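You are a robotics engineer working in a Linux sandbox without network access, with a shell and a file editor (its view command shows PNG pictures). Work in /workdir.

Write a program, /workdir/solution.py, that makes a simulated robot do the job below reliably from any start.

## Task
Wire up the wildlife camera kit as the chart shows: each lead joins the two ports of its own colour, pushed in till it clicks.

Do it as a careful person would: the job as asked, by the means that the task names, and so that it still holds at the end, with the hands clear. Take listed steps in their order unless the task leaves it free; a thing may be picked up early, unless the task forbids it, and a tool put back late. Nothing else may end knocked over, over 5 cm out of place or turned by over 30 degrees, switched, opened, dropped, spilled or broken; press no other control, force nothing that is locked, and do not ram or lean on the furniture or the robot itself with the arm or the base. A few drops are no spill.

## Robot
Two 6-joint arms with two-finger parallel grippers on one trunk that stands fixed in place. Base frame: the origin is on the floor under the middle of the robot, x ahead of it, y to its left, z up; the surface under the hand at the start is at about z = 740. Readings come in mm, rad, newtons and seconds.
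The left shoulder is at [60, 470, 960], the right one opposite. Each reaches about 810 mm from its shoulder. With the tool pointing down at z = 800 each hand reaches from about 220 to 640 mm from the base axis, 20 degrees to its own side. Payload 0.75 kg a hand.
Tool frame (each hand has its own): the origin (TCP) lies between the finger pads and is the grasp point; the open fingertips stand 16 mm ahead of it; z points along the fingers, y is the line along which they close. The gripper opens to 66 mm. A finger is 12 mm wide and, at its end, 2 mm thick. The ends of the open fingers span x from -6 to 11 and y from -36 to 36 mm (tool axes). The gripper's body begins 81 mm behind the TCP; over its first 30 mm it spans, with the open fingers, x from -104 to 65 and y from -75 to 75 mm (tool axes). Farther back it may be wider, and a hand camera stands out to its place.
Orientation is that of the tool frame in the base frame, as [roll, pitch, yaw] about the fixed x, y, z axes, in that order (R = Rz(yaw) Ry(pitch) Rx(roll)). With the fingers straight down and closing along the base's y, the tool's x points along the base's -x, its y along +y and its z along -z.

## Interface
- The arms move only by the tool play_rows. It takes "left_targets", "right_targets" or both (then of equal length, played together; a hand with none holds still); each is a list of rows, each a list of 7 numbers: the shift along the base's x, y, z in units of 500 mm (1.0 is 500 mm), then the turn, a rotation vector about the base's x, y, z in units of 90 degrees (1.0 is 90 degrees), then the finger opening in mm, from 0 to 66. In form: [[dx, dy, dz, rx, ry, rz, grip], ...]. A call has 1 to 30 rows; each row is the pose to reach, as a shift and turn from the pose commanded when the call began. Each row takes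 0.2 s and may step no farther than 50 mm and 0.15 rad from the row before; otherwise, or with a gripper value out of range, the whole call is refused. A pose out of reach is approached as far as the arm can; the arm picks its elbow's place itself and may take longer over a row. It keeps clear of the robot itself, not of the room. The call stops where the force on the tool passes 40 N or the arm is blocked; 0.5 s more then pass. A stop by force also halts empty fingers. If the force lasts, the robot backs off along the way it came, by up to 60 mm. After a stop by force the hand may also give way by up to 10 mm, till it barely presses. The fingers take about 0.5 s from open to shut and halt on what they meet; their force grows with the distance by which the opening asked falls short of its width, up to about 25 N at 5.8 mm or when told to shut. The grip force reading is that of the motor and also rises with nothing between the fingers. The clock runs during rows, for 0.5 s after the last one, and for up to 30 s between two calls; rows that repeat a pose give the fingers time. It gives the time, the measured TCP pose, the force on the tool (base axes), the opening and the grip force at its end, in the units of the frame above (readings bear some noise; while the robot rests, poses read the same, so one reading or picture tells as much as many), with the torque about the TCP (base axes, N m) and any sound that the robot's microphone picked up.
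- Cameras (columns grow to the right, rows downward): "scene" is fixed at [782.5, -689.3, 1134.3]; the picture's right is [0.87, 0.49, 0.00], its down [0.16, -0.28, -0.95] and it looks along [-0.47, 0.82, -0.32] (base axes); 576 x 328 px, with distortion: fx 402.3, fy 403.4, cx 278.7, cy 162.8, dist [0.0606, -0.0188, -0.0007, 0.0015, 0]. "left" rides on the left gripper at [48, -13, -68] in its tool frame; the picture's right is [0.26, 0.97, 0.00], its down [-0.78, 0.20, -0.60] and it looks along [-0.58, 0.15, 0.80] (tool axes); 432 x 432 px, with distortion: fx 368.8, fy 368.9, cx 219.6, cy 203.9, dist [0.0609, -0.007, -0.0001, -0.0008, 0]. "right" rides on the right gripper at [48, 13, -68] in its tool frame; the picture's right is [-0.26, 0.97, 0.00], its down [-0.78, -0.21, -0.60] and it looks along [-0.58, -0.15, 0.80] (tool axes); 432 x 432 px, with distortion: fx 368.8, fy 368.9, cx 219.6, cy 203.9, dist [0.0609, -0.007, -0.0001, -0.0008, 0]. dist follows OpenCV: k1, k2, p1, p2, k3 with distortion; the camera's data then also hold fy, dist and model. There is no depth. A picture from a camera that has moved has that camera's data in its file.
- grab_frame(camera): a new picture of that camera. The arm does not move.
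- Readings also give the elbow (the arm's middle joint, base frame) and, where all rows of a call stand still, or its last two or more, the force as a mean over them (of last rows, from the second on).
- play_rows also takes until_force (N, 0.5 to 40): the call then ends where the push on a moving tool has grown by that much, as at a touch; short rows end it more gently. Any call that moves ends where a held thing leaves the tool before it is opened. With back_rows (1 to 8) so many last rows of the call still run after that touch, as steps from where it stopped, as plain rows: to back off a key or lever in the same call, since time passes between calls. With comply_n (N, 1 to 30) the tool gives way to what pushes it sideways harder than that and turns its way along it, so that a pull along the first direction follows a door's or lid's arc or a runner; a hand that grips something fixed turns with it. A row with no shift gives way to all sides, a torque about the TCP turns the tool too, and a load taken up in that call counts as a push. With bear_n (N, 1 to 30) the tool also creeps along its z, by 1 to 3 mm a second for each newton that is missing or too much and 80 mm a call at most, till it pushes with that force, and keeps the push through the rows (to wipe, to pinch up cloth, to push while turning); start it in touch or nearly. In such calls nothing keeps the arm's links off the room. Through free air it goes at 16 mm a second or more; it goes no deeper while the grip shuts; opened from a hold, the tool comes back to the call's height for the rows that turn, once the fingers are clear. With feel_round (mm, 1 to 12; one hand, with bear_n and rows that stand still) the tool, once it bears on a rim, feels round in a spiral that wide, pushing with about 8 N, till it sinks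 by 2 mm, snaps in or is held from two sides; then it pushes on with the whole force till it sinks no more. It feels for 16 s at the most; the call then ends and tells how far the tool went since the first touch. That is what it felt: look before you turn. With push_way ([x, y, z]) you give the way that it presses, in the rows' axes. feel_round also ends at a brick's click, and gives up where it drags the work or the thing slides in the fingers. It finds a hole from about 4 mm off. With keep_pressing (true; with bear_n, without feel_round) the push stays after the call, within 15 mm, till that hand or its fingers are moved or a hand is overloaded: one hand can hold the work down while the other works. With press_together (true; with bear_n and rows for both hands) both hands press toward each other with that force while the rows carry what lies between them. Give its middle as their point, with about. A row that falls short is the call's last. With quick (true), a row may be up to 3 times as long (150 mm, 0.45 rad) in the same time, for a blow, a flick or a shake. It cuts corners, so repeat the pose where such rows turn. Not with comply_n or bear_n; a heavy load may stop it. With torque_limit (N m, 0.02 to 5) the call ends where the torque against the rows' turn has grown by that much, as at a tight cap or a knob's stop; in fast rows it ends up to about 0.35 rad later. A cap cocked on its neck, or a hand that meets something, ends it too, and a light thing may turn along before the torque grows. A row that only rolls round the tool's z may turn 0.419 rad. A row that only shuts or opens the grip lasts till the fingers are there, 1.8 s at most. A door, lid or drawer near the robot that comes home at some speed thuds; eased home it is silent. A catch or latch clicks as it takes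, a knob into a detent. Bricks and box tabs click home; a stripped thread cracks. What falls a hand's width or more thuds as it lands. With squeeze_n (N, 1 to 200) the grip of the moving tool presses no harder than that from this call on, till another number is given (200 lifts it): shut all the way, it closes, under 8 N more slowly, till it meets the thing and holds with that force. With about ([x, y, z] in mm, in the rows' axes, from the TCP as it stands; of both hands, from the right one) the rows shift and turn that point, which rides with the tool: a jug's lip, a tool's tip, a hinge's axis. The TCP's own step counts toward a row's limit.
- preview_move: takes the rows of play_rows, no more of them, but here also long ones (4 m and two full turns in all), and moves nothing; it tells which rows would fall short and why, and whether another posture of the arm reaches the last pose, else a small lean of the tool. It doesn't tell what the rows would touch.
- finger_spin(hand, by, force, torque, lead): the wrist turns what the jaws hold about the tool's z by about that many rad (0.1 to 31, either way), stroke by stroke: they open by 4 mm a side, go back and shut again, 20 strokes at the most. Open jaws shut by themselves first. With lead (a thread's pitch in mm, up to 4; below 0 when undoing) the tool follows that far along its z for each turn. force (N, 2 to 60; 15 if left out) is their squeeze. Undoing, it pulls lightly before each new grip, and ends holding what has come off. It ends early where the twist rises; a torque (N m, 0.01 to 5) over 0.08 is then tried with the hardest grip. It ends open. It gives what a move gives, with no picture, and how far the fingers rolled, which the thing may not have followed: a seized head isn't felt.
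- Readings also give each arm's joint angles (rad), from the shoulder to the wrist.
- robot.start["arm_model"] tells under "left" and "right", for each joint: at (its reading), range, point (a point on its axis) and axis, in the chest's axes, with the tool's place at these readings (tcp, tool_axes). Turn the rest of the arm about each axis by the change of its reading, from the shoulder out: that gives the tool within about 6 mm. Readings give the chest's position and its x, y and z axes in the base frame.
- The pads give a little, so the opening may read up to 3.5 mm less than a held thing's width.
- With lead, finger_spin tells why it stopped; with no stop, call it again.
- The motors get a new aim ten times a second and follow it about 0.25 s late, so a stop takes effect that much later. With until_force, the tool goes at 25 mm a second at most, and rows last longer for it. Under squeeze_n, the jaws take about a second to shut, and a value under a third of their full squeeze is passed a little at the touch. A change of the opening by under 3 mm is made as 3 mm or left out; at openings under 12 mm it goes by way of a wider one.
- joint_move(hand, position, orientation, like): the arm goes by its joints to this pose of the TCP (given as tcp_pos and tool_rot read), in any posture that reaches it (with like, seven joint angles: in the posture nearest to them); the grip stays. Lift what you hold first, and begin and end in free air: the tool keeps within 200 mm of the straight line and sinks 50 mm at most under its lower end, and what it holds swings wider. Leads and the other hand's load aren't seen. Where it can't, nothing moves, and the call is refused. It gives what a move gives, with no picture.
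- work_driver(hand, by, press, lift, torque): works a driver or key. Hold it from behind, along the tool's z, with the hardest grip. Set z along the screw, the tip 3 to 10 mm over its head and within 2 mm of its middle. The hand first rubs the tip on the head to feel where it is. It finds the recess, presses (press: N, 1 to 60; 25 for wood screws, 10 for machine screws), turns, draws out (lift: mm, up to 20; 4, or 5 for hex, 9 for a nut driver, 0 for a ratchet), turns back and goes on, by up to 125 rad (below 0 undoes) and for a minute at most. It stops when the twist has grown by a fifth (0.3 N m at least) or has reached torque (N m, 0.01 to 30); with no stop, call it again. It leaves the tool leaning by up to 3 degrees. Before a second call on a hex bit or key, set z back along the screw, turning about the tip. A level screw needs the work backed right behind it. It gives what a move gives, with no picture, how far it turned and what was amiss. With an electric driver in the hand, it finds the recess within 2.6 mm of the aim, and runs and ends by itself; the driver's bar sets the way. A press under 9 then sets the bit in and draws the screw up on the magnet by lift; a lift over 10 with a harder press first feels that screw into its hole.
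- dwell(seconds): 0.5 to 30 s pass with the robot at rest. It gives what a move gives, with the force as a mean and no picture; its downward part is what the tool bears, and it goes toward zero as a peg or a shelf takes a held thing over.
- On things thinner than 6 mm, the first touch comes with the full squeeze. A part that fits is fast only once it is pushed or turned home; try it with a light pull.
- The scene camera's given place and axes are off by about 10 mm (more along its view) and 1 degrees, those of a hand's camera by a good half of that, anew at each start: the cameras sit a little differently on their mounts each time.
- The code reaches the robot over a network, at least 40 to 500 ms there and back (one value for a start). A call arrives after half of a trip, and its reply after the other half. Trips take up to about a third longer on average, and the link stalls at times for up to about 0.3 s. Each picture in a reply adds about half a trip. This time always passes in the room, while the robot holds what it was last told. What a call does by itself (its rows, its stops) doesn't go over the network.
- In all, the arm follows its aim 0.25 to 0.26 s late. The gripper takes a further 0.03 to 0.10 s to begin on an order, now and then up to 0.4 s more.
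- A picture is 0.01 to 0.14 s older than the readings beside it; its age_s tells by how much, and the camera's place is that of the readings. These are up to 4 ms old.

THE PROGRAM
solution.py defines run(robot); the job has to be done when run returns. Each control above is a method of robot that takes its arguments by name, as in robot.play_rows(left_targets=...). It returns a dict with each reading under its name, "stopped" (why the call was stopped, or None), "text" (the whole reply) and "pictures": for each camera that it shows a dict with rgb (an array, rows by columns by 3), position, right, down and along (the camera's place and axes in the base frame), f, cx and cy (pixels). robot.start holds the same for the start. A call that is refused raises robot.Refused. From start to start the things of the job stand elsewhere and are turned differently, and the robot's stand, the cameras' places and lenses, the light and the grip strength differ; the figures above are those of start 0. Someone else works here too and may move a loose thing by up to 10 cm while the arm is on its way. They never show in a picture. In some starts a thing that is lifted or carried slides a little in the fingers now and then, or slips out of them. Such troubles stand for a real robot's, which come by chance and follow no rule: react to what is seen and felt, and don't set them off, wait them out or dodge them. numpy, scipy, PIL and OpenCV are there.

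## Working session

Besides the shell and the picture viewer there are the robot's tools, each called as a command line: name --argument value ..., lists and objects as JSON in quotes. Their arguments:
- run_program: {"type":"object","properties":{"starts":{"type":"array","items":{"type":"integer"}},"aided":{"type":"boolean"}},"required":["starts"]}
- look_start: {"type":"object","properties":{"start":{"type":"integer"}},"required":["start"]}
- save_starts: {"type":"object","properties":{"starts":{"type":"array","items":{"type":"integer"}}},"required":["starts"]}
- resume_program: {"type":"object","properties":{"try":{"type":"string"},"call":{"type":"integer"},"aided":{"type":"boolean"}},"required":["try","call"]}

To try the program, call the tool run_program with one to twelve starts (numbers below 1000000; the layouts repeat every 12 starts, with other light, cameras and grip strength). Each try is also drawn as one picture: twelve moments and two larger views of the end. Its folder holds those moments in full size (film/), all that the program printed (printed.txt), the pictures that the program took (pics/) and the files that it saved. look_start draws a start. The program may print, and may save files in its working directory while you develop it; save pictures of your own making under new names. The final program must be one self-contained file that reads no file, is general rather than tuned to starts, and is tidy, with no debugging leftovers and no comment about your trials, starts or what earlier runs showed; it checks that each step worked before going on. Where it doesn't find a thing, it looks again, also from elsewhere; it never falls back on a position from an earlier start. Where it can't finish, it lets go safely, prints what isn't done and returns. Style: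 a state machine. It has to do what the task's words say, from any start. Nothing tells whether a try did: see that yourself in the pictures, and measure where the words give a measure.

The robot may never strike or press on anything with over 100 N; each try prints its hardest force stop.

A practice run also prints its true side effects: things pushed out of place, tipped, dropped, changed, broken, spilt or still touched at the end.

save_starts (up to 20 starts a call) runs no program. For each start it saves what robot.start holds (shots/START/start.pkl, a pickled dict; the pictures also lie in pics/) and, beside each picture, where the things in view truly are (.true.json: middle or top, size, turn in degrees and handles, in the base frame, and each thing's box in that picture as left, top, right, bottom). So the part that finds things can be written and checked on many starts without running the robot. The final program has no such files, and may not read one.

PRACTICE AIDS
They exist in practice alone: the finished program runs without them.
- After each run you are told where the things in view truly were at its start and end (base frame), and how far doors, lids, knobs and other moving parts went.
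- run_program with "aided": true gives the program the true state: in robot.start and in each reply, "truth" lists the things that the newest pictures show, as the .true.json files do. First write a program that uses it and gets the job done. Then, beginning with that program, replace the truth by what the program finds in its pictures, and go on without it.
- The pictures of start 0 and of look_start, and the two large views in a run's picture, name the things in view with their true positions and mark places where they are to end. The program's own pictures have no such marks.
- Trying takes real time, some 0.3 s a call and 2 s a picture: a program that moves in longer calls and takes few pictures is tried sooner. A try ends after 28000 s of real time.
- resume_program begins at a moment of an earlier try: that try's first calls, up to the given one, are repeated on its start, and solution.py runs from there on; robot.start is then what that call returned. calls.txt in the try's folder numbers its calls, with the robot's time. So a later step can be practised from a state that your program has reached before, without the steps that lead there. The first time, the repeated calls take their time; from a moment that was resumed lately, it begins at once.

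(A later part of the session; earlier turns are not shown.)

```bash
cd /workdir && cat src/30_hand.py src/40_site.py src/50_room.py
```

```text
# -------------------------------------------------------------------------------------- arms

JOINTS = [0, 1, 3, 4, 5, 6]  # the readings hold a seventh, fixed joint
JOINT_STIFFNESS = np.array([72.0, 240.0, 227.0, 78.0, 100.0, 20.0])  # N m per rad
HAND_LENGTH = 200.0  # from the wrist to the TCP


class Setback(Exception):
    """A step did not work out."""


class Chain:
    """The kinematics of one arm."""

    def __init__(self, start, side):
        model, chest = start["arm_model"][side], np.round(start["chest position"])
        self.rest = np.array(model["at"])[JOINTS]
        self.points = np.array(model["point"])[JOINTS] + chest
        self.axes = unit(np.array(model["axis"])[JOINTS])
        self.tool = Pose(model["tcp"] + chest, squared_up(np.transpose(model["tool_axes"])))
        self.shoulder = self.points[1]
        # The limits keep off the straight elbow and the straight wrist.
        self.low, self.high = (np.array(model["range"])[JOINTS] + [0.1, -0.1]).T
        self.low[[2, 4]] = 0.45, 0.25

    def forward(self, q):
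        """The tool's pose, and a point and the direction of each joint's axis."""
        p, R, points, axes = np.zeros(3), np.eye(3), [], []
        for point, axis, angle in zip(self.points, self.axes, q - self.rest):
            points.append(p + R @ point)
            axes.append(R @ axis)
            R = R @ turn(axis * angle)
            p = points[-1] - R @ point
        return Pose(p, R) @ self.tool, np.array(points), np.array(axes)

    def pose(self, q):
        return self.forward(q)[0]

    def jacobian(self, q, point):
        _, points, axes = self.forward(q)
        return np.vstack([np.cross(axes, point - points).T, axes.T])

    def solve(self, pose, q):
        """The joint angles near q that come closest to a pose, and by how much they miss it."""
        weights = np.repeat([1.0, HAND_LENGTH], 3)
        for _ in range(20):
            now = self.pose(q)
            error = now.way_to(pose) * weights
            if np.linalg.norm(error) < 0.02:
                break
            slope = self.jacobian(q, now.p) * weights[:, None]
            step = np.linalg.solve(slope.T @ slope + 4 * np.eye(6), slope.T @ error)
            q = q + step * min(1.0, 0.5 / np.abs(step).max())
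        return q, np.linalg.norm(error)

    def inverse(self, pose, q=None, spare=0.0):
        """The joint angles for a pose, near q or in the usual posture; None if there are none."""
        wrist = pose([0, 0, -HAND_LENGTH]) - self.shoulder
        if np.linalg.norm(wrist) > 630:
            return None
        if q is None:
            bearing = math.atan2(wrist[1], wrist[0])
            q, miss = self.solve(pose, np.array([-bearing, 0.5, 1.3, 0.0, 1.2, wrap(pose.heading - bearing)]))
            q = wrap(q)
        else:
            q, miss = self.solve(pose, q)
        return q if miss < 0.1 and (q > self.low + spare).all() and (q < self.high - spare).all() else None

    def within_reach(self, pose):
        """The pose, drawn in toward the shoulder as far as it takes to reach it."""
        inward = unit((self.shoulder - pose.p) * [1, 1, 0])
        drawn = (pose.moved(length * inward) for length in range(0, 160, 15))
        return next((near for near in drawn if self.inverse(near) is not None), pose)

    def route(self, q, goal, stride=25.0):
        """Joint angles from q to a pose, on the straight way if the arm can follow it."""
        origin, end = self.pose(q), self.inverse(goal)
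        if end is None:
            return None
        # The heading turns that way round which keeps the last joint in its range.
        swing = (end[5] - end[0] + end[3]) - (q[5] - q[0] + q[3])
        swing += wrap(goal.heading - origin.heading - swing)
        lean = turn_of(level(-swing) @ goal.R @ origin.R.T)
        length = max(distance(goal.p, origin.p), 280 * math.hypot(swing, np.linalg.norm(lean)),
                     180 * np.abs(end - q).max(), 1)
        shares = np.linspace(0, 1, math.ceil(length / stride) + 1)[1:]
        route = [q]
        for t in shares:
            between = Pose(origin.p + t * (goal.p - origin.p), level(t * swing) @ turn(t * lean) @ origin.R)
            route.append(self.inverse(between, route[-1]))
            if route[-1] is None or np.abs(route[-1] - route[-2]).max() > 0.3:
                return [q + share * (end - q) for share in shares]
        return route[1:]

    def lead(self, q, sense):
        """By how much a command must lead each joint against weight and friction."""
        tool, points, axes = self.forward(q)
        masses = ((0.91, points[2]), (0.45, points[4]), (0.85, tool([-8, 0, -95])))
        load = sum(np.cross(at - points[1], -9.81e-3 * mass * UP) @ axes[1] for mass, at in masses)
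        sag = np.array([0, -5 - 1.7 * load, -8.5, 0, 0, 0])
        friction = np.array([2.5, 3.5 + 1.4 * abs(load), 7, 2, 2.5, 2.5])
        return (sag + friction * sense) / 1000

    def strain(self, q, point, force):
        """By how much a command must lead each of the soft joints to push at a point."""
        return self.jacobian(q, point)[:3].T @ force / (1000 * JOINT_STIFFNESS)


class Hand:
    """One arm with its gripper and camera. Its poses are calibrated ones, not the readings."""

    def __init__(self, robot, side):
        self.robot, self.side = robot, side
        self.chain = Chain(robot.start, side)
        self.opening = 66.0
        self.offsets = np.zeros(6)  # true minus read joint angles
        self.mount_error = np.zeros(6)
        self.bloom = 0.25
        self.clicked = False
        self.take(robot.start)
        self.aim = self.read_pose  # the pose last commanded
        self.read_mount = self.read_pose.inverse() @ View(robot.start["pictures"][side]).pose
        self.sense = np.zeros(6)  # the way in which each joint moved last
        self.trims = np.zeros((2, 6))  # what the friction model misses, forward and backward

    def listen(self, reply):
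        self.clicked |= any(sound in str(reply.get("heard")) for sound in ("snap", "click"))

    def take(self, reply):
        def read(name):
            return np.array(reply[f"{self.side}_{name}"], float)

        self.read_pose = Pose(read("tcp_pos"), Rotation.from_euler("xyz", read("tool_rot")).as_matrix())
        self.read_q = self.chain.solve(self.read_pose, read("joint angles")[JOINTS])[0]
        self.force, self.width = read("contact_force"), float(read("width"))
        self.listen(reply)

    @property
    def q(self):
        return self.read_q + self.offsets

    @property
    def pose(self):
        return self.chain.pose(self.q)

    @property
    def mount(self):
        return self.read_mount.moved(self.mount_error[:3], self.mount_error[3:])

    def place(self, view):
        """Gives a view of this hand's camera its calibrated pose."""
        view.tool = self.chain.pose(view.read_q + self.offsets)
        view.pose, view.bloom = view.tool @ self.mount, self.bloom

    def look(self):
        reply = self.robot.grab_frame(camera=self.side)
        self.listen(reply)
        view = View(reply["pictures"][self.side])
        self.read_q = self.chain.solve(view.pose @ self.read_mount.inverse(), self.read_q)[0]
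        view.hand, view.read_q = self, self.read_q
        self.place(view)
        return view

    def send(self, commands):
        """Commands joint angles, as rows of tool poses; tells why the arm stopped, if it did."""
        aims = [self.aim]
        for command in commands:
            way = aims[-1].way_to(self.chain.pose(command - self.offsets))
            count = math.ceil(max(1, np.linalg.norm(way[:3]) / 48, np.linalg.norm(way[3:]) / 0.14))
            aims += [aims[-1].moved(t * way[:3], t * way[3:]) for t in np.arange(1, count + 1) / count]
        aims = aims[1:] + aims[-1:]
        return next(filter(None, (self.play(aims[k:k + 30]) for k in range(0, len(aims), 30))), None)

    def play(self, aims):
        rows = [[*(self.aim.way_to(aim) / np.repeat([500, math.pi / 2], 3)).tolist(), float(self.opening)]
                for aim in aims]
        reply = self.robot.play_rows(**{f"{self.side}_targets": rows})
        self.take(reply)
        self.aim = self.read_pose if reply["stopped"] else aims[-1]
        return reply["stopped"]

    def follow(self, route, free=True):
        """Moves along joint angles; in free air it learns by how much each joint trails."""
        last, commands = self.q, []
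        for q in route:
            self.sense = np.where(np.abs(q - last) > 0.0012, np.sign(q - last), self.sense)
            commands.append(q + self.chain.lead(q, self.sense) + np.where(self.sense > 0, *self.trims))
            last = q
        stopped = self.send(commands)
        if stopped:
            raise Setback(f"the {self.side} hand was stopped: {stopped}")
        if free:
            trail = np.clip(commands[-1] - self.q - self.chain.lead(last, self.sense), -0.01, 0.01)
            self.trims += 0.5 * np.array([self.sense > 0, self.sense < 0]) * (trail - self.trims)

    def go(self, goal, free=True):
        route = self.chain.route(self.q, goal)
        if route is None:
            raise Setback(f"the {self.side} hand cannot reach its goal")
        self.follow(route, free)

    def press(self, goal, point, force):
        """Leans toward a pose close by while pushing at a point; tells why it stopped, if it did."""
        q = self.chain.solve(goal, self.q)[0]
        self.sense = np.clip((q - self.q) / 0.002, -1, 1)
        return self.send([q + self.chain.lead(q, self.sense) + self.chain.strain(q, point, force)])

    def relax(self):
        self.press(self.pose, self.pose.p, np.zeros(3))

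    def grip(self, opening):
        self.opening = opening
        self.play([self.aim] * 3)

    def swing_to(self, goal):
        """Goes to a pose in free air by its joints, which also makes the commanded pose known."""
        q = self.chain.inverse(goal) - self.offsets
        aim = self.chain.pose(q)
        reply = self.robot.joint_move(hand=self.side, position=aim.p.tolist(),
                                      orientation=Rotation.from_matrix(aim.R).as_euler("xyz").tolist(),
                                      like=np.insert(q, 2, 0.0).tolist())
        self.take(reply)
        self.aim = self.read_pose if reply["stopped"] else aim


# ------------------------------------------------------------------- ports and calibration

VIEW_SLACK = np.repeat([2.0, 0.005], 3)  # what the calibration leaves open in a single view
HAND_SIGMAS = np.r_[0.015, 0.015, 0.02, 0.035, 0.035, 0.035, [7.0] * 3, [0.009] * 3, 0.2]


class Port:
    def __init__(self, colour, p):
        self.colour, self.p = colour, p
        self.sightings = 0
        self.plug = None  # the pose of the plug that is in it, in the port's frame
        self.clicked = False


class Site:
    """The row of ports. It is estimated together with the errors of both arms and cameras."""

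    def __init__(self, hands, origin, yaw):
        self.hands, self.origin, self.yaw = hands, origin, yaw
        self.ports, self.views, self.fingers = [], [], []

    @classmethod
    def from_rings(cls, hands, rings):
        """The row that most of the ring middles lie along, or None if too few agree."""
        rings, best = np.array(rings).reshape(-1, 3), []
        for a, b in itertools.combinations(rings, 2):
            if distance(a, b) > 200:
                near = rings[np.abs((rings - a) @ unit(np.cross(b - a, UP))) < 25]
                best = max(best, near, key=len)
        if len(best) < 4:
            return None
        origin = best.mean(0)
        normal = np.linalg.svd(best[:, :2] - origin[:2])[2][1]
        normal *= np.sign(normal @ origin[:2])
        return cls(hands, origin, math.atan2(normal[1], normal[0]))

    @property
    def frame(self):
        """On the table under the ports: x into the devices, y along the row."""
        return Pose(self.origin, level(self.yaw)).at_height(TABLE_Z)

    @property
    def row(self):
        return [port for colour in COLOURS for port in self.ports_of(colour)]

    @property
    def complete(self):
        return all(sorted(map(self.in_recorder, self.ports_of(colour))) == [False, True] for colour in COLOURS)

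    def in_recorder(self, port):
        return any(0 < distance(port.p, other.p) < 70 for other in self.row)

    def pose_of(self, port):
        return Pose(port.p, level(self.yaw))

    def ports_of(self, colour):
        """The two best seen ports of a colour, the left one first."""
        own = sorted((p for p in self.ports if p.colour == colour), key=lambda p: -p.sightings)
        return sorted(own[:2], key=lambda port: -self.frame.local(port.p)[1])

    def add_view(self, view):
        """Notes the rings that a view shows."""
        view.rings, view.slack = [], np.zeros(6)
        for colour in COLOURS:
            for middle in find_rings(view, colour):
                if abs(self.frame.local(middle)[0]) > 45:
                    continue
                fit = fit_outline(view, view.strength(colour), ring_outline,
                                  Pose(middle, level(self.yaw)), [30, 30, 30, 0.001, 0.1, 0.15])
                if not fit or fit.share < 0.9 or fit.rms > 0.3 or abs(fit.pose.p[2] - PORT_Z) > 35:
                    continue
                port = next((p for p in self.ports
                             if p.colour == colour and distance(p.p, middle) < 70), None)
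                if port is None:
                    port = Port(colour, middle)
                    self.ports.append(port)
                port.sightings += 1
                view.rings.append((port, fit.edges))
        if view.rings:
            self.views.append(view)

    def add_fingers(self, views):
        """Finds the open fingers in views of one hand, which ties its camera to its fingertips."""
        hand, view = views[0].hand, copy.copy(views[0])
        light = np.percentile([v.rgb.max(2) for v in views], 80, axis=0).astype(np.float32)
        dark = np.maximum(cv2.blur(cv2.dilate(light, np.ones((25, 25))), (9, 9)) - light, 0)
        view.pose, view.bloom, outline = hand.read_mount, 0.0, finger_outline(hand.width)
        _, guess = best_shift(view, -np.log(light + 10), outline, Pose(), grid(*[range(-20, 21, 2)] * 3), 5)
        fit = fit_outline(view, dark, outline, guess, [8, 8, 8, 0.009, 0.009, 0.009], (12, 8, 5, 3, 3))
        if fit and len(fit.edges.points) >= 18:
            self.fingers.append((view, fit.edges))
            hand.mount_error[:3] = -fit.pose.p
            return True
        return False

    def adjust(self, rounds=6):
        """Bundle adjustment over all views so far."""
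        count = 28 + 3 * len(self.ports)
        for _ in range(rounds):
            matrix, vector, slacks = np.zeros((count, count)), np.zeros(count), []
            for slope, error in self.prior_terms(count):
                matrix += slope.T @ slope
                vector += slope.T @ error
            for view in self.views:
                slope, own, error = self.view_terms(view, count)
                inverse = np.linalg.inv(own.T @ own + np.diag(VIEW_SLACK ** -2))
                link, pull = own.T @ slope, own.T @ error + view.slack / VIEW_SLACK ** 2
                matrix += slope.T @ slope - link.T @ inverse @ link
                vector += slope.T @ error - link.T @ inverse @ pull
                slacks.append((view, inverse @ link, inverse @ pull))
            step = -np.linalg.solve(matrix, vector)
            for view, link, pull in slacks:
                view.slack = view.slack - pull - link @ step
            for hand, part in zip(self.hands, step[:26].reshape(2, 13)):
                hand.offsets = hand.offsets + part[:6]
                hand.mount_error = hand.mount_error + part[6:12]
                hand.bloom += part[12]
            self.origin = self.origin + step[27] * self.frame.R[:, 0]
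            self.yaw += step[26]
            for port, part in zip(self.ports, step[28:].reshape(-1, 3)):
                port.p = port.p + part
        self.merge_twins()

    def merge_twins(self):
        """A port that was first seen far off its place may have been noted twice."""
        for port, twin in itertools.combinations(list(self.ports), 2):
            if port.colour == twin.colour and distance(port.p, twin.p) < 35 and {port, twin} <= set(self.ports):
                port.sightings += twin.sightings
                self.ports.remove(twin)
                for view in self.views:
                    view.rings = [(port if seen is twin else seen, edges) for seen, edges in view.rings]

    def prior_terms(self, count):
        """Weighted slopes and errors of what is known without the rings."""
        columns, frame = np.eye(count), self.frame
        for k, hand in enumerate(self.hands):
            values = np.r_[hand.offsets, hand.mount_error, hand.bloom - 0.25]
            yield columns[13 * k:13 * k + 13] / HAND_SIGMAS[:, None], values / HAND_SIGMAS
        for view, edges in self.fingers:
            view.pose, first = view.hand.mount, 13 * self.hands.index(view.hand) + 6
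            error, gradient = view.misfit(edges.points, edges)
            slope = -np.hstack([gradient, np.cross(edges.points - view.pose.p, gradient)])
            yield slope @ columns[first:first + 6] / 0.7, error / 0.7
        yield columns[26:28] * [[1], [0.01]], np.zeros(2)
        for k, port in enumerate(self.ports):
            own, (depth, side, _) = columns[28 + 3 * k:31 + 3 * k], frame.local(port.p)
            slope = [frame.R[:, 0] @ own + side * columns[26] - columns[27], own[2], 0.01 * frame.R[:, 1] @ own]
            weight = 2.0 / (1 + depth ** 2 / 100 + (port.p[2] - PORT_Z) ** 2 / 100)
            yield weight * np.array(slope), weight * np.array([depth, port.p[2] - PORT_Z, 0])

    def view_terms(self, view, count):
        """Weighted slopes (by the shared and by the view's own unknowns) and errors of one view."""
        hand, first = view.hand, 13 * self.hands.index(view.hand)
        hand.place(view)
        view.pose = view.pose.moved(view.slack[:3], view.slack[3:])
        by_hand = np.hstack([hand.chain.jacobian(view.read_q + hand.offsets, view.pose.p),
                             np.kron(np.eye(2), view.tool.R)])
        terms = []
        for port, edges in view.rings:
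            points = self.pose_of(port)(edges.points)
            error, gradient = view.misfit(points, edges)
            own = -np.hstack([gradient, np.cross(points - view.pose.p, gradient)])
            slope, column = np.zeros((len(error), count)), 28 + 3 * self.ports.index(port)
            slope[:, first:first + 13] = np.column_stack([own @ by_hand, np.ones_like(error)])
            slope[:, 26] = np.cross(points - port.p, gradient)[:, 2]
            slope[:, column:column + 3] = gradient
            weight = 1 / math.sqrt(0.4 ** 2 + np.mean(error ** 2))
            terms.append((weight * slope, weight * own, weight * error))
        return [np.concatenate(part) for part in zip(*terms)]


# --------------------------------------------------------------------------------- clearance

PLATE_X, PLATE_Z = 175.5, 836.0  # front edge and top of the plate that carries the arms
CARRY_Z = TABLE_Z + 75.0  # a TCP this high is clear of the leads, also of those plugged in

# The slabs of each device, about its port: from depth, height to depth, height; width, thickness.
DEVICES = {"yellow": [(0, 32, 60, 32, 76, 64), (1, 72, 72, 110, 112, 5)],
           "red": [(0, 36.5, 85, 36.5, 66, 73)],
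           "blue": [(0, 31, 60, 31, 76, 62), (22, 62, 62, 111, 100, 10)],
           "green": [(0, 60, 60, 60, 76, 120), (-10, 121, 70, 121, 86, 6)]}
RECORDER_SLAB = (0, 33, 120, 33, 54, 66)
UNKNOWN_ROW_SLAB = (-20, 65, 140, 65, 2000, 130)
CHART_SLAB = (130, 135, 500, 135, 2000, 270)


def loft(*sections):
    """Points on the skin between cross sections (z, least x, most x, least y, most y)."""
    def spaced(first, last):
        return np.linspace(first, last, math.ceil(np.abs(np.subtract(last, first)).max() / 10) + 1)

    return np.concatenate([part for a, b in zip(sections, sections[1:]) for z, x0, x1, y0, y1 in spaced(a, b)
                           for part in (grid(spaced(x0, x1), (y0, y1), [z]), grid((x0, x1), spaced(y0, y1), [z]))])


@functools.lru_cache(maxsize=None)
def hand_points(side, opening):
    """Points on the fingers, their rail, the cameras and the wrist, in the tool frame."""
    finger = loft((16, -1.3, 8.6, 0, 2), (-40, -22, 21, 0, 25), (-52, -28, 25, 0, 27), (-76, -22, 19, 0, 27))
    finger += [0, max(opening, 2 * BODY[1]) / 2, 0]
    camera = (-22, -4) if side == "left" else (4, 22)
    return np.concatenate([finger, finger * [1, -1, 1],
                           loft((-77, -27, 17, -75, 75), (-102, -27, 17, -75, 75)),
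                           loft((-66, 43, 60, *camera), (-86, 43, 60, *camera)),
                           loft((-88, -42, -27, -20, 20), (-95, -104, -27, -22, 22), (-140, -104, -35, -22, 22)),
                           loft((-102, -35, 35, -35, 35), (-HAND_LENGTH, -35, 35, -35, 35))[::3]])


def plate_gap(points):
    beyond = np.column_stack([points[:, 0] - PLATE_X, points[:, 2] - PLATE_Z])
    return np.min(np.linalg.norm(np.maximum(beyond, 0), axis=1) + np.minimum(beyond.max(1), 0))


class Room:
    """What a hand must keep clear of, and the ways around it."""

    def __init__(self, site, busy_port=None):
        self.site, self.boxes = site, []
        self.add_slab(site.frame, *CHART_SLAB)
        if not site.complete:
            self.add_slab(site.frame, *UNKNOWN_ROW_SLAB)
        for port in site.row:
            for slab in [RECORDER_SLAB] if site.in_recorder(port) else DEVICES[port.colour]:
                self.add_slab(site.pose_of(port).at_height(TABLE_Z), *slab)
            if port.plug and port is not busy_port:
                self.boxes.append((site.pose_of(port) @ port.plug.stepped([-5, 0, 0]), BODY + [5, 0, 0]))

    def add_slab(self, frame, x0, z0, x1, z1, width, thickness):
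        pose = frame.stepped([(x0 + x1) / 2, 0, (z0 + z1) / 2], [0, -math.atan2(z1 - z0, x1 - x0), 0])
        self.boxes.append((pose, np.array([math.hypot(x1 - x0, z1 - z0), width, thickness]) / 2))

    def gap(self, points):
        """The least distance of points from the devices, the chart and the plate."""
        least, middle = plate_gap(points), points.mean(0)
        radius = distance(points, middle).max()
        for pose, half in self.boxes:
            if np.linalg.norm(np.maximum(np.abs(pose.local(middle)) - half, 0)) - radius < min(least, 40):
                beyond = np.abs(pose.local(points)) - half
                gaps = np.linalg.norm(np.maximum(beyond, 0), axis=1) + np.minimum(beyond.max(1), 0)
                least = min(least, gaps.min())
        return least

    def margin(self, hand, q, opening, load=np.zeros((0, 3))):
        """How much room a hand has, with points of its load, at these joint angles."""
        own = hand_points(hand.side, round(opening))
        points = hand.chain.pose(q)(np.concatenate([own, load]))
        # The robot refuses poses that by its own readings would touch the plate.
        as_read = plate_gap(hand.chain.pose(q - hand.offsets)(own)) + 2
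        return min(self.gap(points), as_read, points[:, 2].min() - TABLE_Z + 15)

    def margin_at(self, hand, tool, opening, load=np.zeros((0, 3))):
        """The same for a pose; nothing if the arm does not reach it with something to spare."""
        q = hand.chain.inverse(tool, spare=0.08)
        return -math.inf if q is None else self.margin(hand, q, opening, load)

    def clearing(self, pose):
        """The pose, moved level to the open part of the table."""
        inward = self.site.frame.R[:, 0]
        for _ in range(8):
            pose = pose.moved(-max(0, self.site.frame.local(pose.p)[0] + 100) * inward)
            pose = pose.moved([max(0, PLATE_X + 110 - pose.p[0]), 0, 0])
        return pose

    def ways(self, now, goal):
        """Lists of poses that lead to a goal, the plainest first."""
        if min(now.p[2], goal.p[2]) > CARRY_Z - 5 or distance(now.p[:2], goal.p[:2]) < 30:
            yield [goal]
        for height in CARRY_Z + np.array([0, 45, 95, 150]):
            up, over = (pose.at_height(max(height, pose.p[2])) for pose in (now, goal))
            yield [up, over, goal]
            yield [up, self.clearing(up), self.clearing(over), over, goal]
            yield [self.clearing(up), self.clearing(over), goal]

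    def route(self, hand, goal, load=np.zeros((0, 3))):
        """Joint angles along the first way to a goal that is clear, or else the clearest."""
        best_lack, best = math.inf, None
        for *vias, _ in self.ways(hand.pose, goal):
            route = [hand.q]
            for pose in [*map(hand.chain.within_reach, vias), goal]:
                leg = hand.chain.route(route[-1], pose, 25 if len(load) else 36)
                if leg is None:
                    break
                route += leg + leg[-1:] if np.abs(leg[-1] - route[-1]).max() > 0.004 else []
            else:
                lack = self.lack(hand, np.array(route), load)
                if lack < best_lack:
                    best_lack, best = lack, route
                if lack <= 0:
                    break
        if best_lack > 10:
            raise Setback(f"the {hand.side} hand finds no clear way")
        return best

    def lack(self, hand, route, load):
        """By how much a route is too tight; near its ends it may be as tight as they are."""
        steps = np.concatenate([np.linspace(a, b, 2, endpoint=False) for a, b in zip(route, route[1:])]
                               + [route[-1:]])
        opening = max(hand.opening, hand.width)
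        margins = np.array([self.margin(hand, q, opening, load) for q in steps])
        places = np.array([hand.chain.pose(q).p for q in steps])
        wanted = np.minimum(*(margins[end] - 1.5 + 0.12 * distance(places, places[end]) for end in (0, -1)))
        return np.max(np.minimum(wanted, 18) - margins)

    def viewpoint(self, hand, aim, length, postures):
        """The first pose, out of (heading, tilt) pairs, from which a hand can look at a point."""
        for heading, tilt in postures:
            camera = Pose(R=tool_axes(heading, tilt)) @ hand.mount
            tool = Pose(aim - camera([0, 0, length]), tool_axes(heading, tilt))
            sight = np.linspace(aim, tool(hand.mount.p), 20)
            if plate_gap(sight) > 20 and self.margin_at(hand, tool, 66) > 25:
                return tool
        return None
```

```bash
cd /workdir && cat src/55_plans.py src/60_job.py
```

```text
# ---------------------------------------------------------------------------------- planning

PAD = np.array([3.0, 0.0, 9.0])  # where the fingers bear on a plug, in the tool frame
TIP_HEIGHT = 3.5  # of the fingertips over the underside of a plug
GRASP_OPENING = 25.0
HOVER = 42.0
LEAST_MARGIN = 2.0
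TAIL = grid((-25, -33), (-3, 3), [0])  # the boot and the stiff end of the cable

# Ways of holding a plug: the fingers' tilt, their place along the body, and what that costs.
GRIPS = sorted(((math.radians(tilt), along, cost + 0.06 * abs(along + 3))
                for tilt, cost in ((20, 0), (10, 0.4), (30, 0.4), (0, 0.9))
                for along in (-3, -8, 3, 9)), key=lambda grip: grip[2])
# Ways of entering a port: the roll about the pin, the slant of the first touch, and the cost.
ENTRIES = sorted(((math.radians(roll), math.radians(slant), 0.04 * abs(roll) + 0.1 * abs(slant))
                  for roll in range(-45, 46, 15) for slant in (0, 15, -15)), key=lambda entry: entry[2])

Entry = namedtuple("Entry", "roll slant cost")
Pick = namedtuple("Pick", "hand plug grip port cost")
Tow = namedtuple("Tow", "hand pinch drop place")


def grip_pose(tilt, along, roll=0.0):
    """The tool in the frame of a plug that it grips."""
    R = turn([roll, 0, 0]) @ tool_axes(0, tilt)
    tips = grid((-1.3, 8.6), (-GRASP_OPENING / 2, GRASP_OPENING / 2), [16]) @ R.T
    pad = R @ PAD
    return Pose([along - pad[0], -pad[1], TIP_HEIGHT - 6 * abs(roll) - BODY[2] - tips[:, 2].min()], R)


def hover_pose(tool, height=HOVER):
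    return tool.stepped([0, 0, -height])


def entering(colour, depth, roll, slant=0.0):
    """A plug in its port's frame, with the tip that deep; a slant fades as the pin goes in."""
    slant *= np.clip(1 - depth / (0.35 * PIN[colour]), 0, 1)
    return Pose(R=level(slant)).stepped([depth - BODY[0] - PIN[colour], 0, 0], [roll, 0, 0])


def holding_depth(colour):
    """From this depth on a plug stays in its port without the hand."""
    return 0.55 * PIN[colour]


def tightness(margin):
    return math.inf if margin < LEAST_MARGIN else max(0.0, 20 / (margin + 1) - 1.25)


class Planner:
    """Chooses hands, grips and postures that reach and keep clear."""

    def __init__(self, site, hands):
        self.site, self.hands = site, hands
        self.room = Room(site)
        self.known_entries = {}

    def stroke(self, room, hand, port, held, depths, roll, slant=0.0):
        """The margins of a hand at these depths of its plug, up to the first that is too tight."""
        margins = []
        for depth in depths:
            tool = self.site.pose_of(port) @ entering(port.colour, depth, roll, slant) @ held.inverse()
            margins.append(room.margin_at(hand, tool, 0, held(TAIL)))
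            if margins[-1] < LEAST_MARGIN:
                break
        return margins

    def entry(self, hand, port, held):
        """The best way into a port for a plug held like this, or None."""
        best, pin = Entry(0, 0, math.inf), PIN[port.colour]
        for roll, slant, cost in ENTRIES:
            if cost >= best.cost:
                break
            depths = (-5, 0.35 * pin, holding_depth(port.colour) + 1, pin)
            margins = self.stroke(self.room, hand, port, held, depths, roll, slant)
            # Where the hand has no room to push the plug home, it takes a second grip.
            cost += min(tightness(min(margins)), tightness(min(margins[:3])) + 4)
            if cost < best.cost:
                best = Entry(roll, slant, cost)
        return best if best.cost < math.inf else None

    def grasp_cost(self, room, hand, tool):
        margin = room.margin_at(hand, tool, GRASP_OPENING)
        if margin >= LEAST_MARGIN:
            margin = min(margin, room.margin_at(hand, hover_pose(tool), GRASP_OPENING))
        return tightness(margin - 1)

    def pick(self, plug, port, limit=math.inf):
        """The best way to take a lying plug to a port, or None."""
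        best = Pick(None, plug, None, port, limit)
        for (tilt, along, cost), hand in itertools.product(GRIPS, self.hands):
            if cost >= best.cost:
                break
            grasp_cost, grip = math.inf, None
            for roll in np.radians((0, 8, -8, 16, -16)):
                extra = 6 * abs(roll)
                if extra < min(grasp_cost, best.cost - cost):
                    extra += self.grasp_cost(self.room, hand, plug @ grip_pose(tilt, along, roll))
                    if extra < grasp_cost:
                        grasp_cost, grip = extra, grip_pose(tilt, along, roll)
            if cost + grasp_cost >= best.cost:
                continue
            key = (hand, port, tilt, along)
            if key not in self.known_entries:
                self.known_entries[key] = self.entry(hand, port, grip_pose(tilt, along).inverse())
            entry = self.known_entries[key]
            if entry and cost + grasp_cost + entry.cost < best.cost:
                best = Pick(hand, plug, grip, port, cost + grasp_cost + entry.cost)
        return best if best.hand else None

    def regrip(self, port):
        """The best way to take hold of a plug that is part way in, or None."""
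        room, pin, picks = Room(self.site, port), PIN[port.colour], []
        depth = port.plug([BODY[0] + pin, 0, 0])[0]
        depths = np.linspace(min(depth, pin), pin, 5)
        own_roll = math.atan2(port.plug.R[2, 1], port.plug.R[2, 2])
        for quarter, (tilt, along, cost), hand in itertools.product((0, 1, -1), GRIPS, self.hands):
            roll, grip = own_roll + quarter * math.pi / 2, grip_pose(tilt, along)
            plug = self.site.pose_of(port) @ entering(port.colour, depth, roll)
            cost += abs(roll) + self.grasp_cost(room, hand, plug @ grip) if abs(roll) < 1 else math.inf
            if cost < math.inf:
                margins = self.stroke(room, hand, port, grip.inverse(), depths, roll)
                clear = [margin for margin in margins if margin >= LEAST_MARGIN]
                if len(clear) > 1:
                    cost += tightness(min(clear)) + 6 * (len(depths) - len(clear))
                    picks.append(Pick(hand, plug, grip, port, cost))
        return min(picks, key=lambda pick: pick.cost, default=None)

    def places(self, port, end):
        """Poses on the table to which the end of a lead could be drawn, the best first."""
        anchors = [other for other in self.site.ports_of(port.colour) if other.plug]
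        front, places = self.site.pose_of(port).at_height(LYING_Z), []
        for x, y in itertools.product((-90, -130, -170), range(-300, 301, 50)):
            spot = front([x, y, 0])
            taut = any(distance(spot, anchor.p) > SPAN[port.colour] - 110 for anchor in anchors)
            if spot[0] > PLATE_X + 85 and distance(spot, end) > 50 and not taut:
                place = Pose(spot, level(math.atan2(*(end - spot)[1::-1])))
                pick = self.pick(place, port, self.least_cost(port) + 2)
                if pick:
                    places.append((pick.cost + (distance(spot, end) + abs(y) + abs(x + 130)) / 200, place))
        return [place for _, place in sorted(places, key=lambda pair: pair[0])]

    def least_cost(self, port):
        """What plugging into a port costs with the best grip for it."""
        best = math.inf
        for (tilt, along, cost), hand in itertools.product(GRIPS, self.hands):
            key = (hand, port, tilt, along)
            if cost < best and key not in self.known_entries:
                self.known_entries[key] = self.entry(hand, port, grip_pose(tilt, along).inverse())
            if self.known_entries.get(key):
                best = min(best, cost + self.known_entries[key].cost)
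        return best

    def tow(self, port, end, cable):
        """A way to draw the end of a lead to a better place by pinching its cable, or None."""
        places = self.places(port, end)
        holds = [Pose(R=level(half) @ turn([roll, 0, 0]) @ tool_axes(0, tilt)).stepped([-3.6, 0, -16])
                 for tilt, roll in ((0, 0), (0.3, 0), (0, 0.25), (0, -0.25), (0.55, 0), (-0.3, 0))
                 for half in (0, math.pi)]
        for piece in sorted(cable, key=lambda piece: distance(piece.p, end)):
            length = distance(piece.p, end)
            if length < 38:
                continue
            if piece.local(end)[0] < 0:
                piece = piece.stepped([0, 0, 0], [0, 0, math.pi])
            for hold, hand in itertools.product(holds, self.hands):
                if self.grasp_cost(self.room, hand, piece @ hold) > 1.5:
                    continue
                for place in places[:12]:
                    drop = place.stepped([-length, 0, CABLE_Z - LYING_Z]) @ hold
                    if (-205 < self.site.frame.local(drop.p)[0] < -40
                            and self.grasp_cost(self.room, hand, drop) < 1.5):
                        return Tow(hand, piece @ hold, drop, place)
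        return None


# ----------------------------------------------------------------------------------- the job

TRIES_PER_LEAD = 16
MOST_PUSH = 31.0  # N
# Where the tip is aimed, across and up from the middle of the hole, one try after the other.
AIMS = ((0, 0), (0, 0), (0, 1.3), (0, -1.3), (1.2, 0), (-1.2, 0), (0, 2.5), (0, -2.5))


class Job:
    """The state machine. Each state is a method that returns the next one."""

    def __init__(self, robot):
        self.robot = robot
        self.hands = [Hand(robot, side) for side in SIDES]
        self.site = self.room = None
        self.hand = None  # the hand at work; the other one rests
        self.colour = self.port = None  # the lead and the port at work
        self.held = None  # the pose of the plug in that hand, in the tool frame
        self.plugs = {colour: [] for colour in COLOURS}  # loose plugs as last seen
        self.hints = {colour: [] for colour in COLOURS}  # where lost plugs are likely to be
        self.tries = dict.fromkeys(COLOURS, 0)
        self.misses = 0  # failed grasps in a row
        self.inspections = 0

    def work(self):
        state = self.find_row
        while state:
            try:
                state = state()
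            except (Setback, self.robot.Refused) as trouble:
                print(f"{state.__name__}: {trouble}")
                state = self.recover if self.colour and state != self.recover else self.park

    # ---- moving and looking

    def rest_pose(self, hand):
        return Pose([260, math.copysign(450, hand.chain.shoulder[1]), 1050], tool_axes(0, 0))

    def use(self, hand):
        """Makes room for one hand by taking the other to its rest."""
        if self.hand and self.hand is not hand:
            self.hand.follow(self.room.route(self.hand, self.rest_pose(self.hand)))
            self.hand.swing_to(self.rest_pose(self.hand))
        self.hand = hand

    def travel(self, hand, goal, opening):
        self.use(hand)
        if abs(opening - hand.opening) > 1:
            # The fingers open only where there is room for it.
            if self.room.margin(hand, hand.q, opening) < 10:
                hand.follow(self.room.route(hand, hand.chain.within_reach(
                    self.room.clearing(hand.pose.at_height(max(hand.pose.p[2], CARRY_Z + 45))))))
            hand.opening = opening
        hand.follow(self.room.route(hand, goal))

    def carry_to(self, goal):
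        points = np.concatenate([plug_points(self.colour), TAIL])
        self.hand.follow(self.room.route(self.hand, goal, self.held(points)))

    def look_at(self, aim, length, postures):
        """A view of a point, by the hand at work if it can; None if neither can."""
        for hand in sorted(self.hands, key=lambda h: distance(h.chain.shoulder, aim) - 150 * (h is self.hand)):
            tool = self.room.viewpoint(hand, aim, length, postures)
            if tool:
                self.travel(hand, tool, 66)
                return hand.look()
        return None

    def scan(self, aim):
        """Looks down at a place on the table and notes the loose plugs there."""
        aim = np.array([max(aim[0], PLATE_X + 70), aim[1], TABLE_Z])
        view = self.look_at(aim, 320, [(self.site.yaw + swing, tilt) for tilt in (-0.35, -0.15, 0.05, 0.3)
                                       for swing in (0, 0.6, -0.6, 1.2, -1.2)])
        for colour in COLOURS if view else ():
            found = [fit.pose for fit in find_plugs(view, colour, lambda spot: self.is_loose(view, spot))]
            hidden = cv2.dilate(sum(finger_shadows(view, view.hand.width)), np.ones((61, 61)))
            for plug in self.plugs[colour]:
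                pixel = view.project([plug.p])
                in_sight = view.shows(pixel, 40).all() and not sample(hidden, pixel).any()
                if not in_sight and all(distance(plug.p, new.p) > 25 for new in found):
                    found.append(plug)
            self.plugs[colour] = found[:len(self.open_ports(colour))]
        return view

    def is_loose(self, view, spot):
        """Whether something seen at this spot lies on the table, rather than being in a port."""
        raised = view.at_height(view.project(spot), PORT_Z - 5)
        stubs = [self.site.pose_of(port)(port.plug([-20, 0, 0])) for port in self.site.row if port.plug]
        return (-260 < self.site.frame.local(spot)[0] < -6 and spot[0] > PLATE_X
                and all(distance(raised, stub) > 30 for stub in stubs))

    def table_spots(self, near):
        """Places from which to search the table, the nearest to a point first."""
        middle = self.site.frame.local(np.mean([port.p for port in self.site.row], 0))[1]
        spots = self.site.frame(grid([-125], middle + np.arange(-320, 321, 160), [0]))
        return sorted(spots, key=lambda spot: distance(spot, near))

    def open_ports(self, colour):
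        return [port for port in self.site.ports_of(colour) if not port.plug]

    def lose_track(self, hints=()):
        """The lead at work has been moved, so its loose plugs have to be found anew."""
        self.hints[self.colour] = [*hints, *(plug.p for plug in self.plugs[self.colour])]
        self.plugs[self.colour] = []

    def grasp(self, pick, sigmas):
        """Closes a hand on a plug, looking at it again on the way down."""
        hand, plug = pick.hand, pick.plug
        self.travel(hand, hover_pose(plug @ pick.grip), GRASP_OPENING + 5)
        for reach, height in ((21, 14), (6, 5), (3, 0), (3, None)):
            view, steps = hand.look(), np.linspace(-reach, reach, 15)
            fit = track_plug(view, self.colour, plug, grid(steps, steps, [0]),
                             grid([0], [0], np.linspace(-reach, reach, 7) / 50), sigmas,
                             sum(finger_shadows(view, hand.width)))
            if fit is None:
                raise Setback(f"the {self.colour} plug is not where it was seen")
            plug = fit.pose
            if height is not None:
                hand.opening = GRASP_OPENING
                if self.room.margin_at(hand, plug @ pick.grip, hand.opening) < 0:
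                    raise Setback(f"there is no room to grasp the {self.colour} plug")
                hand.go(hover_pose(plug @ pick.grip, height), free=height > 0)
        held = view.tool.inverse() @ plug
        if abs(held.p[1]) > 4.5 or distance(held.p, pick.grip.inverse().p) > 6:
            raise Setback(f"the fingers did not get round the {self.colour} plug")
        hand.grip(0)
        # The pads centre the body and set it square between them.
        self.held = Pose(held.p * [1, 0, 1], turn([0, math.atan2(-held.R[2, 0], held.R[0, 0]), 0]))
        self.check_width()

    def check_width(self):
        if not 11 < self.hand.width < 16.2:
            raise Setback(f"the {self.colour} plug is not squarely in the fingers")

    def check_hold(self):
        """Looks at the plug in the hand, which may have slid; gives the view."""
        self.check_width()
        view = self.hand.look()
        hidden = finger_shadows(view, 2 * BODY[1])[0]
        for reach, sigmas in ((0.5, (0.5, 0.3, 0.5, 0.01, 0.015, 0.008)), (12, (6, 0.3, 4, 0.01, 0.2, 0.008))):
            steps = np.linspace(-reach, reach, 13)
            fit = track_plug(view, self.colour, view.tool @ self.held, grid(steps, [0], steps),
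                             grid([0], steps / 24, [0]), sigmas, hidden)
            if fit and (reach > 1 or fit.share > 0.8):
                self.held = view.tool.inverse() @ fit.pose
                return view
        raise Setback(f"the {self.colour} plug has moved out of sight in the fingers")

    def sight_port(self, sigma):
        """Measures the hole and the plug in the hand in one picture."""
        view = self.check_hold()
        hidden = sum(finger_shadows(view, 2 * BODY[1])) + view.shadow((view.tool @ self.held)(plug_points(self.colour)))
        mouth = track_ring(view, self.colour, self.mouth, sigma, cv2.dilate(hidden, np.ones((7, 7))))
        self.mouth = mouth or self.mouth
        return mouth is not None

    def tool_at(self, depth, across=0.0, up=0.0):
        plug = entering(self.colour, depth, self.entry.roll, self.entry.slant)
        return self.mouth.stepped([0, across, up]) @ plug @ self.held.inverse()

    @property
    def tip(self):
        """The tip of the held plug in the frame of the port."""
        return self.mouth.local((self.hand.pose @ self.held)([BODY[0] + PIN[self.colour], 0, 0]))

    def let_go(self):
        """Opens the fingers and draws them back."""
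        hand = self.hand
        hand.relax()
        hand.grip(GRASP_OPENING)
        self.held = None
        ways_out = [hand.pose.stepped([0, 0, -30], [0, 0, 0]).moved(shift)
                    for shift in (np.zeros(3), -12 * self.site.frame.R[:, 0], 12 * UP, [12, 0, 0])]
        hand.go(max(map(hand.chain.within_reach, ways_out),
                    key=lambda tool: min(12, self.room.margin_at(hand, tool, hand.opening))))

    # ---- states: getting to know the table

    def find_row(self):
        """Looks round from high up till the row of ports is in sight."""
        rings, self.views = [], {hand: [] for hand in self.hands}
        for k, (x, y, heading, tilt) in enumerate((
                (300, 190, -0.6, 0.1), (290, 190, 0.1, 0.0), (260, 250, 0.7, -0.1), (330, 300, -0.9, 0.3),
                (240, 150, 0.0, 0.3), (400, 250, 0.0, 0.3), (380, 380, 0.6, 0.2))):
            for hand, sign in zip(self.hands, (1, -1)):
                hand.swing_to(Pose([x, sign * y, 1000], tool_axes(sign * heading, tilt)))
                self.views[hand].append(hand.look())
                rings += [ring for colour in COLOURS for ring in find_rings(self.views[hand][-1], colour)]
            self.site = Site.from_rings(self.hands, rings)
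            if self.site and k > 0:
                break
        for hand in self.hands:
            hand.swing_to(self.rest_pose(hand))
        if not self.site:
            raise Setback("the ports are not in sight")
        for view in itertools.chain(*self.views.values()):
            self.site.add_view(view)
        self.site.adjust()
        return self.calibrate

    def calibrate(self):
        """Takes both hands along the row, to find every port and the errors of arms and cameras."""
        postures = itertools.cycle(((0.5, 0.45, 210), (-0.5, 0.05, 240), (0.0, 0.3, 170),
                                    (0.6, 0.0, 230), (-0.55, 0.45, 200)))
        for sweep in range(3):
            for hand, sign in zip(self.hands, (1, -1)):
                for side in sign * (np.arange(-540, 541, 90) + 30 * sweep):
                    self.view_row(hand, self.site.frame([0, side, PORT_Z - TABLE_Z]), postures)
                if all(view.hand is not hand for view, _ in self.site.fingers):
                    self.site.add_fingers(self.views[hand])
                self.site.adjust()
            if self.site.complete and len(self.site.fingers) == 2:
                break
        if not self.site.complete:
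            raise Setback("not all eight ports are in sight")
        return self.overview

    def view_row(self, hand, aim, postures):
        site = self.site
        if min(distance(port.p, aim) for port in site.row) > (70 if site.complete else 170):
            return
        swing, tilt, length = next(postures)
        self.room = Room(site)
        tool = self.room.viewpoint(hand, aim, length, [(site.yaw + s, t) for t in (tilt, 0.25, 0.0, 0.5, -0.25)
                                                       for s in (swing, 0, -swing)])
        if tool:
            self.travel(hand, tool, 66)
            self.views[hand].append(hand.look())
            site.add_view(self.views[hand][-1])
            site.adjust(3)

    def overview(self):
        self.room = Room(self.site)
        for spot in self.table_spots(self.site.frame([0, math.copysign(900, self.hand.pose.p[1]), 0])):
            self.scan(spot)
        # The leads nearest to the devices come first, before plugs and cables hang over them.
        self.order = sorted(COLOURS, key=lambda colour: -max(
            (self.site.frame.local(plug.p)[0] for plug in self.plugs[colour]), default=-300))
        return self.choose

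    # ---- states: plugging in

    def choose(self):
        """Decides on the next step for the first lead that is not done."""
        todo = [colour for colour in self.order if self.tries[colour] < TRIES_PER_LEAD
                and not all(port.clicked for port in self.site.ports_of(colour))]
        if not todo:
            return self.inspect
        self.colour = colour = min(todo, key=lambda colour: self.tries[colour] // 8)
        self.tries[colour] += 1
        self.port, self.room, planner = None, Room(self.site), Planner(self.site, self.hands)
        for port in self.site.ports_of(colour):
            if port.plug and not port.clicked:
                self.pick = planner.regrip(port)
                if not self.pick:
                    raise Setback(f"no hand can get at the {colour} plug in its port")
                return self.regrip
        if not self.plugs[colour]:
            self.search()
        ports, picks = self.open_ports(colour), []
        for plug, port in itertools.product(self.plugs[colour], ports):
            pick = planner.pick(plug, port, planner.least_cost(port) + 4)
            if pick:
                crossed = len(ports) == 2 and (self.site.frame.R[:, 1] @ plug.R[:, 0] > 0) != (port is ports[0])
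                picks.append((pick.cost - planner.least_cost(port) + 5 * crossed + 0.3 * (pick.hand is not self.hand), pick))
        if not picks or self.misses >= 2:
            return self.tow
        self.pick = min(picks, key=lambda pair: pair[0])[1]
        return self.take_up

    def search(self):
        """Looks for the loose plugs of the lead at work, first where they are likely to be."""
        ports, hints = self.site.ports_of(self.colour), list(self.hints[self.colour])
        for port in ports:
            if port.plug:
                reach = SPAN[self.colour] - 60
                hints = [port.p + (hint - port.p) * min(1, reach / distance(hint, port.p)) for hint in hints]
        for spot in hints + self.table_spots((hints + [ports[0].p])[0]):
            self.scan(spot)
            if len(self.plugs[self.colour]) == len(self.open_ports(self.colour)):
                break

    def take_up(self):
        self.port = self.pick.port
        self.misses += 1
        self.grasp(self.pick, (8, 8, 2, 0.04, 0.06, 0.2))
        self.plugs[self.colour].remove(self.pick.plug)
        self.lose_track()
        self.hand.go(self.hand.chain.within_reach(hover_pose(self.hand.pose, 30)))
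        self.check_hold()
        self.misses = 0
        return self.carry

    def carry(self):
        """Brings the plug before its port, as far out as there is room."""
        self.entry = Planner(self.site, self.hands).entry(self.hand, self.port, self.held)
        if not self.entry:
            raise Setback(f"held like this, the {self.colour} plug cannot reach its port")
        self.mouth, tail = self.site.pose_of(self.port), self.held(TAIL)
        stands = [self.tool_at(*stand) for stand in ((-20, 0, -3), (-13, 0, -6), (-9, 0, 0),
                                                     (-9, -8, 0), (-9, 8, 0), (-6, 0, 0))]
        stand = max(stands, key=lambda tool: min(10, self.room.margin_at(self.hand, tool, 0, tail)))
        before = self.held
        self.carry_to(stand)
        for shift in ((0, 0, 0), (0, 0, -5), (0, 5, 0), (0, -5, 0)):
            self.hand.go(stand.moved(self.mouth.R @ shift))
            seen = self.sight_port(2.0)
            if np.linalg.norm(before.way_to(self.held) * [1, 1, 1, 50, 50, 50]) > 5:
                return self.carry
            if seen:
                return self.enter
        raise Setback(f"the {self.colour} port is not in sight")

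    def enter(self):
        """Creeps up to the hole and tries till the pin is in it."""
        hand, axis = self.hand, self.mouth.R[:, 0]
        for aim in AIMS:
            hand.go(self.tool_at(-6, *aim))
            hand.go(self.tool_at(-4, *aim))
            self.sight_port(0.8)
            for depth in (-2.5, -1):
                hand.go(self.tool_at(depth, *aim))
            for depth in (1.5, 4):
                hand.go(self.tool_at(depth, *aim), free=False)
            for force in (3, 6, 9):
                if self.tip[0] < 4.5:
                    hand.press(self.tool_at(self.tip[0] + 1.5, *aim), self.mouth.p, force * axis)
            if self.tip[0] > 3.5:
                self.mouth = self.mouth.stepped([0, *self.tip[1:]])
                return self.push
            hand.go(self.tool_at(-6, *self.tip[1:]), free=False)
        raise Setback(f"the {self.colour} pin does not find its hole")

    def push(self):
        """Pushes along the pin, harder while it does not move, till it clicks."""
        hand, pin, force, stalls = self.hand, PIN[self.colour], 2.0, 0
        self.room, hand.clicked = Room(self.site, self.port), False
        while not hand.clicked and stalls < 4:
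            depth, across, up = self.tip
            self.port.plug = entering(self.colour, min(depth, pin), self.entry.roll)
            goal = self.tool_at(depth + (4 if force < 6 else 2), across / 2, up / 2)
            if pin - 3 > depth > holding_depth(self.colour) and self.room.margin_at(hand, goal, 0) < LEAST_MARGIN:
                break
            stopped = hand.press(goal, self.mouth.p, force * self.mouth.R[:, 0])
            self.check_width()
            if self.tip[0] - depth < 1.2:
                at_limit = stopped or force >= MOST_PUSH or np.linalg.norm(hand.force) > 36
                stalls += bool(at_limit)
                force += 0 if at_limit else 2.5
        return self.release

    def release(self):
        port, hand = self.port, self.hand
        hand.relax()
        depth = self.tip[0]
        port.clicked = hand.clicked and depth > PIN[self.colour] - 4
        port.plug = entering(self.colour, PIN[self.colour] if port.clicked else depth, self.entry.roll)
        self.let_go()
        return self.choose

    def regrip(self):
        """Takes a new hold of a plug that is part way in."""
        self.port = port = self.pick.port
        self.room = Room(self.site, port)
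        self.grasp(self.pick, (4, 2, 2, 0.06, 0.06, 0.06))
        self.mouth = self.site.pose_of(port)
        self.sight_port(2.0)
        plug = self.mouth.inverse() @ self.hand.pose @ self.held
        self.entry = Entry(math.atan2(plug.R[2, 1], plug.R[2, 2]), 0.0, 0.0)
        self.mouth = self.mouth.stepped([0, *self.tip[1:]])
        return self.push

    def tow(self):
        """Draws a plug that cannot be taken where it lies to a better place, by its cable."""
        raise Setback("tow")

    # ---- states: troubles and the end

    def recover(self):
        raise Setback("recover")

    def inspect(self):
        return self.park

    def park(self):
        if self.hand:
            self.use(None)
        for colour in COLOURS:
            if not (self.site and self.site.complete and all(p.clicked for p in self.site.ports_of(colour))):
                print(f"Not done: the {colour} lead is not plugged in at both ends.")
        return None


def run(robot):
    Job(robot).work()
```

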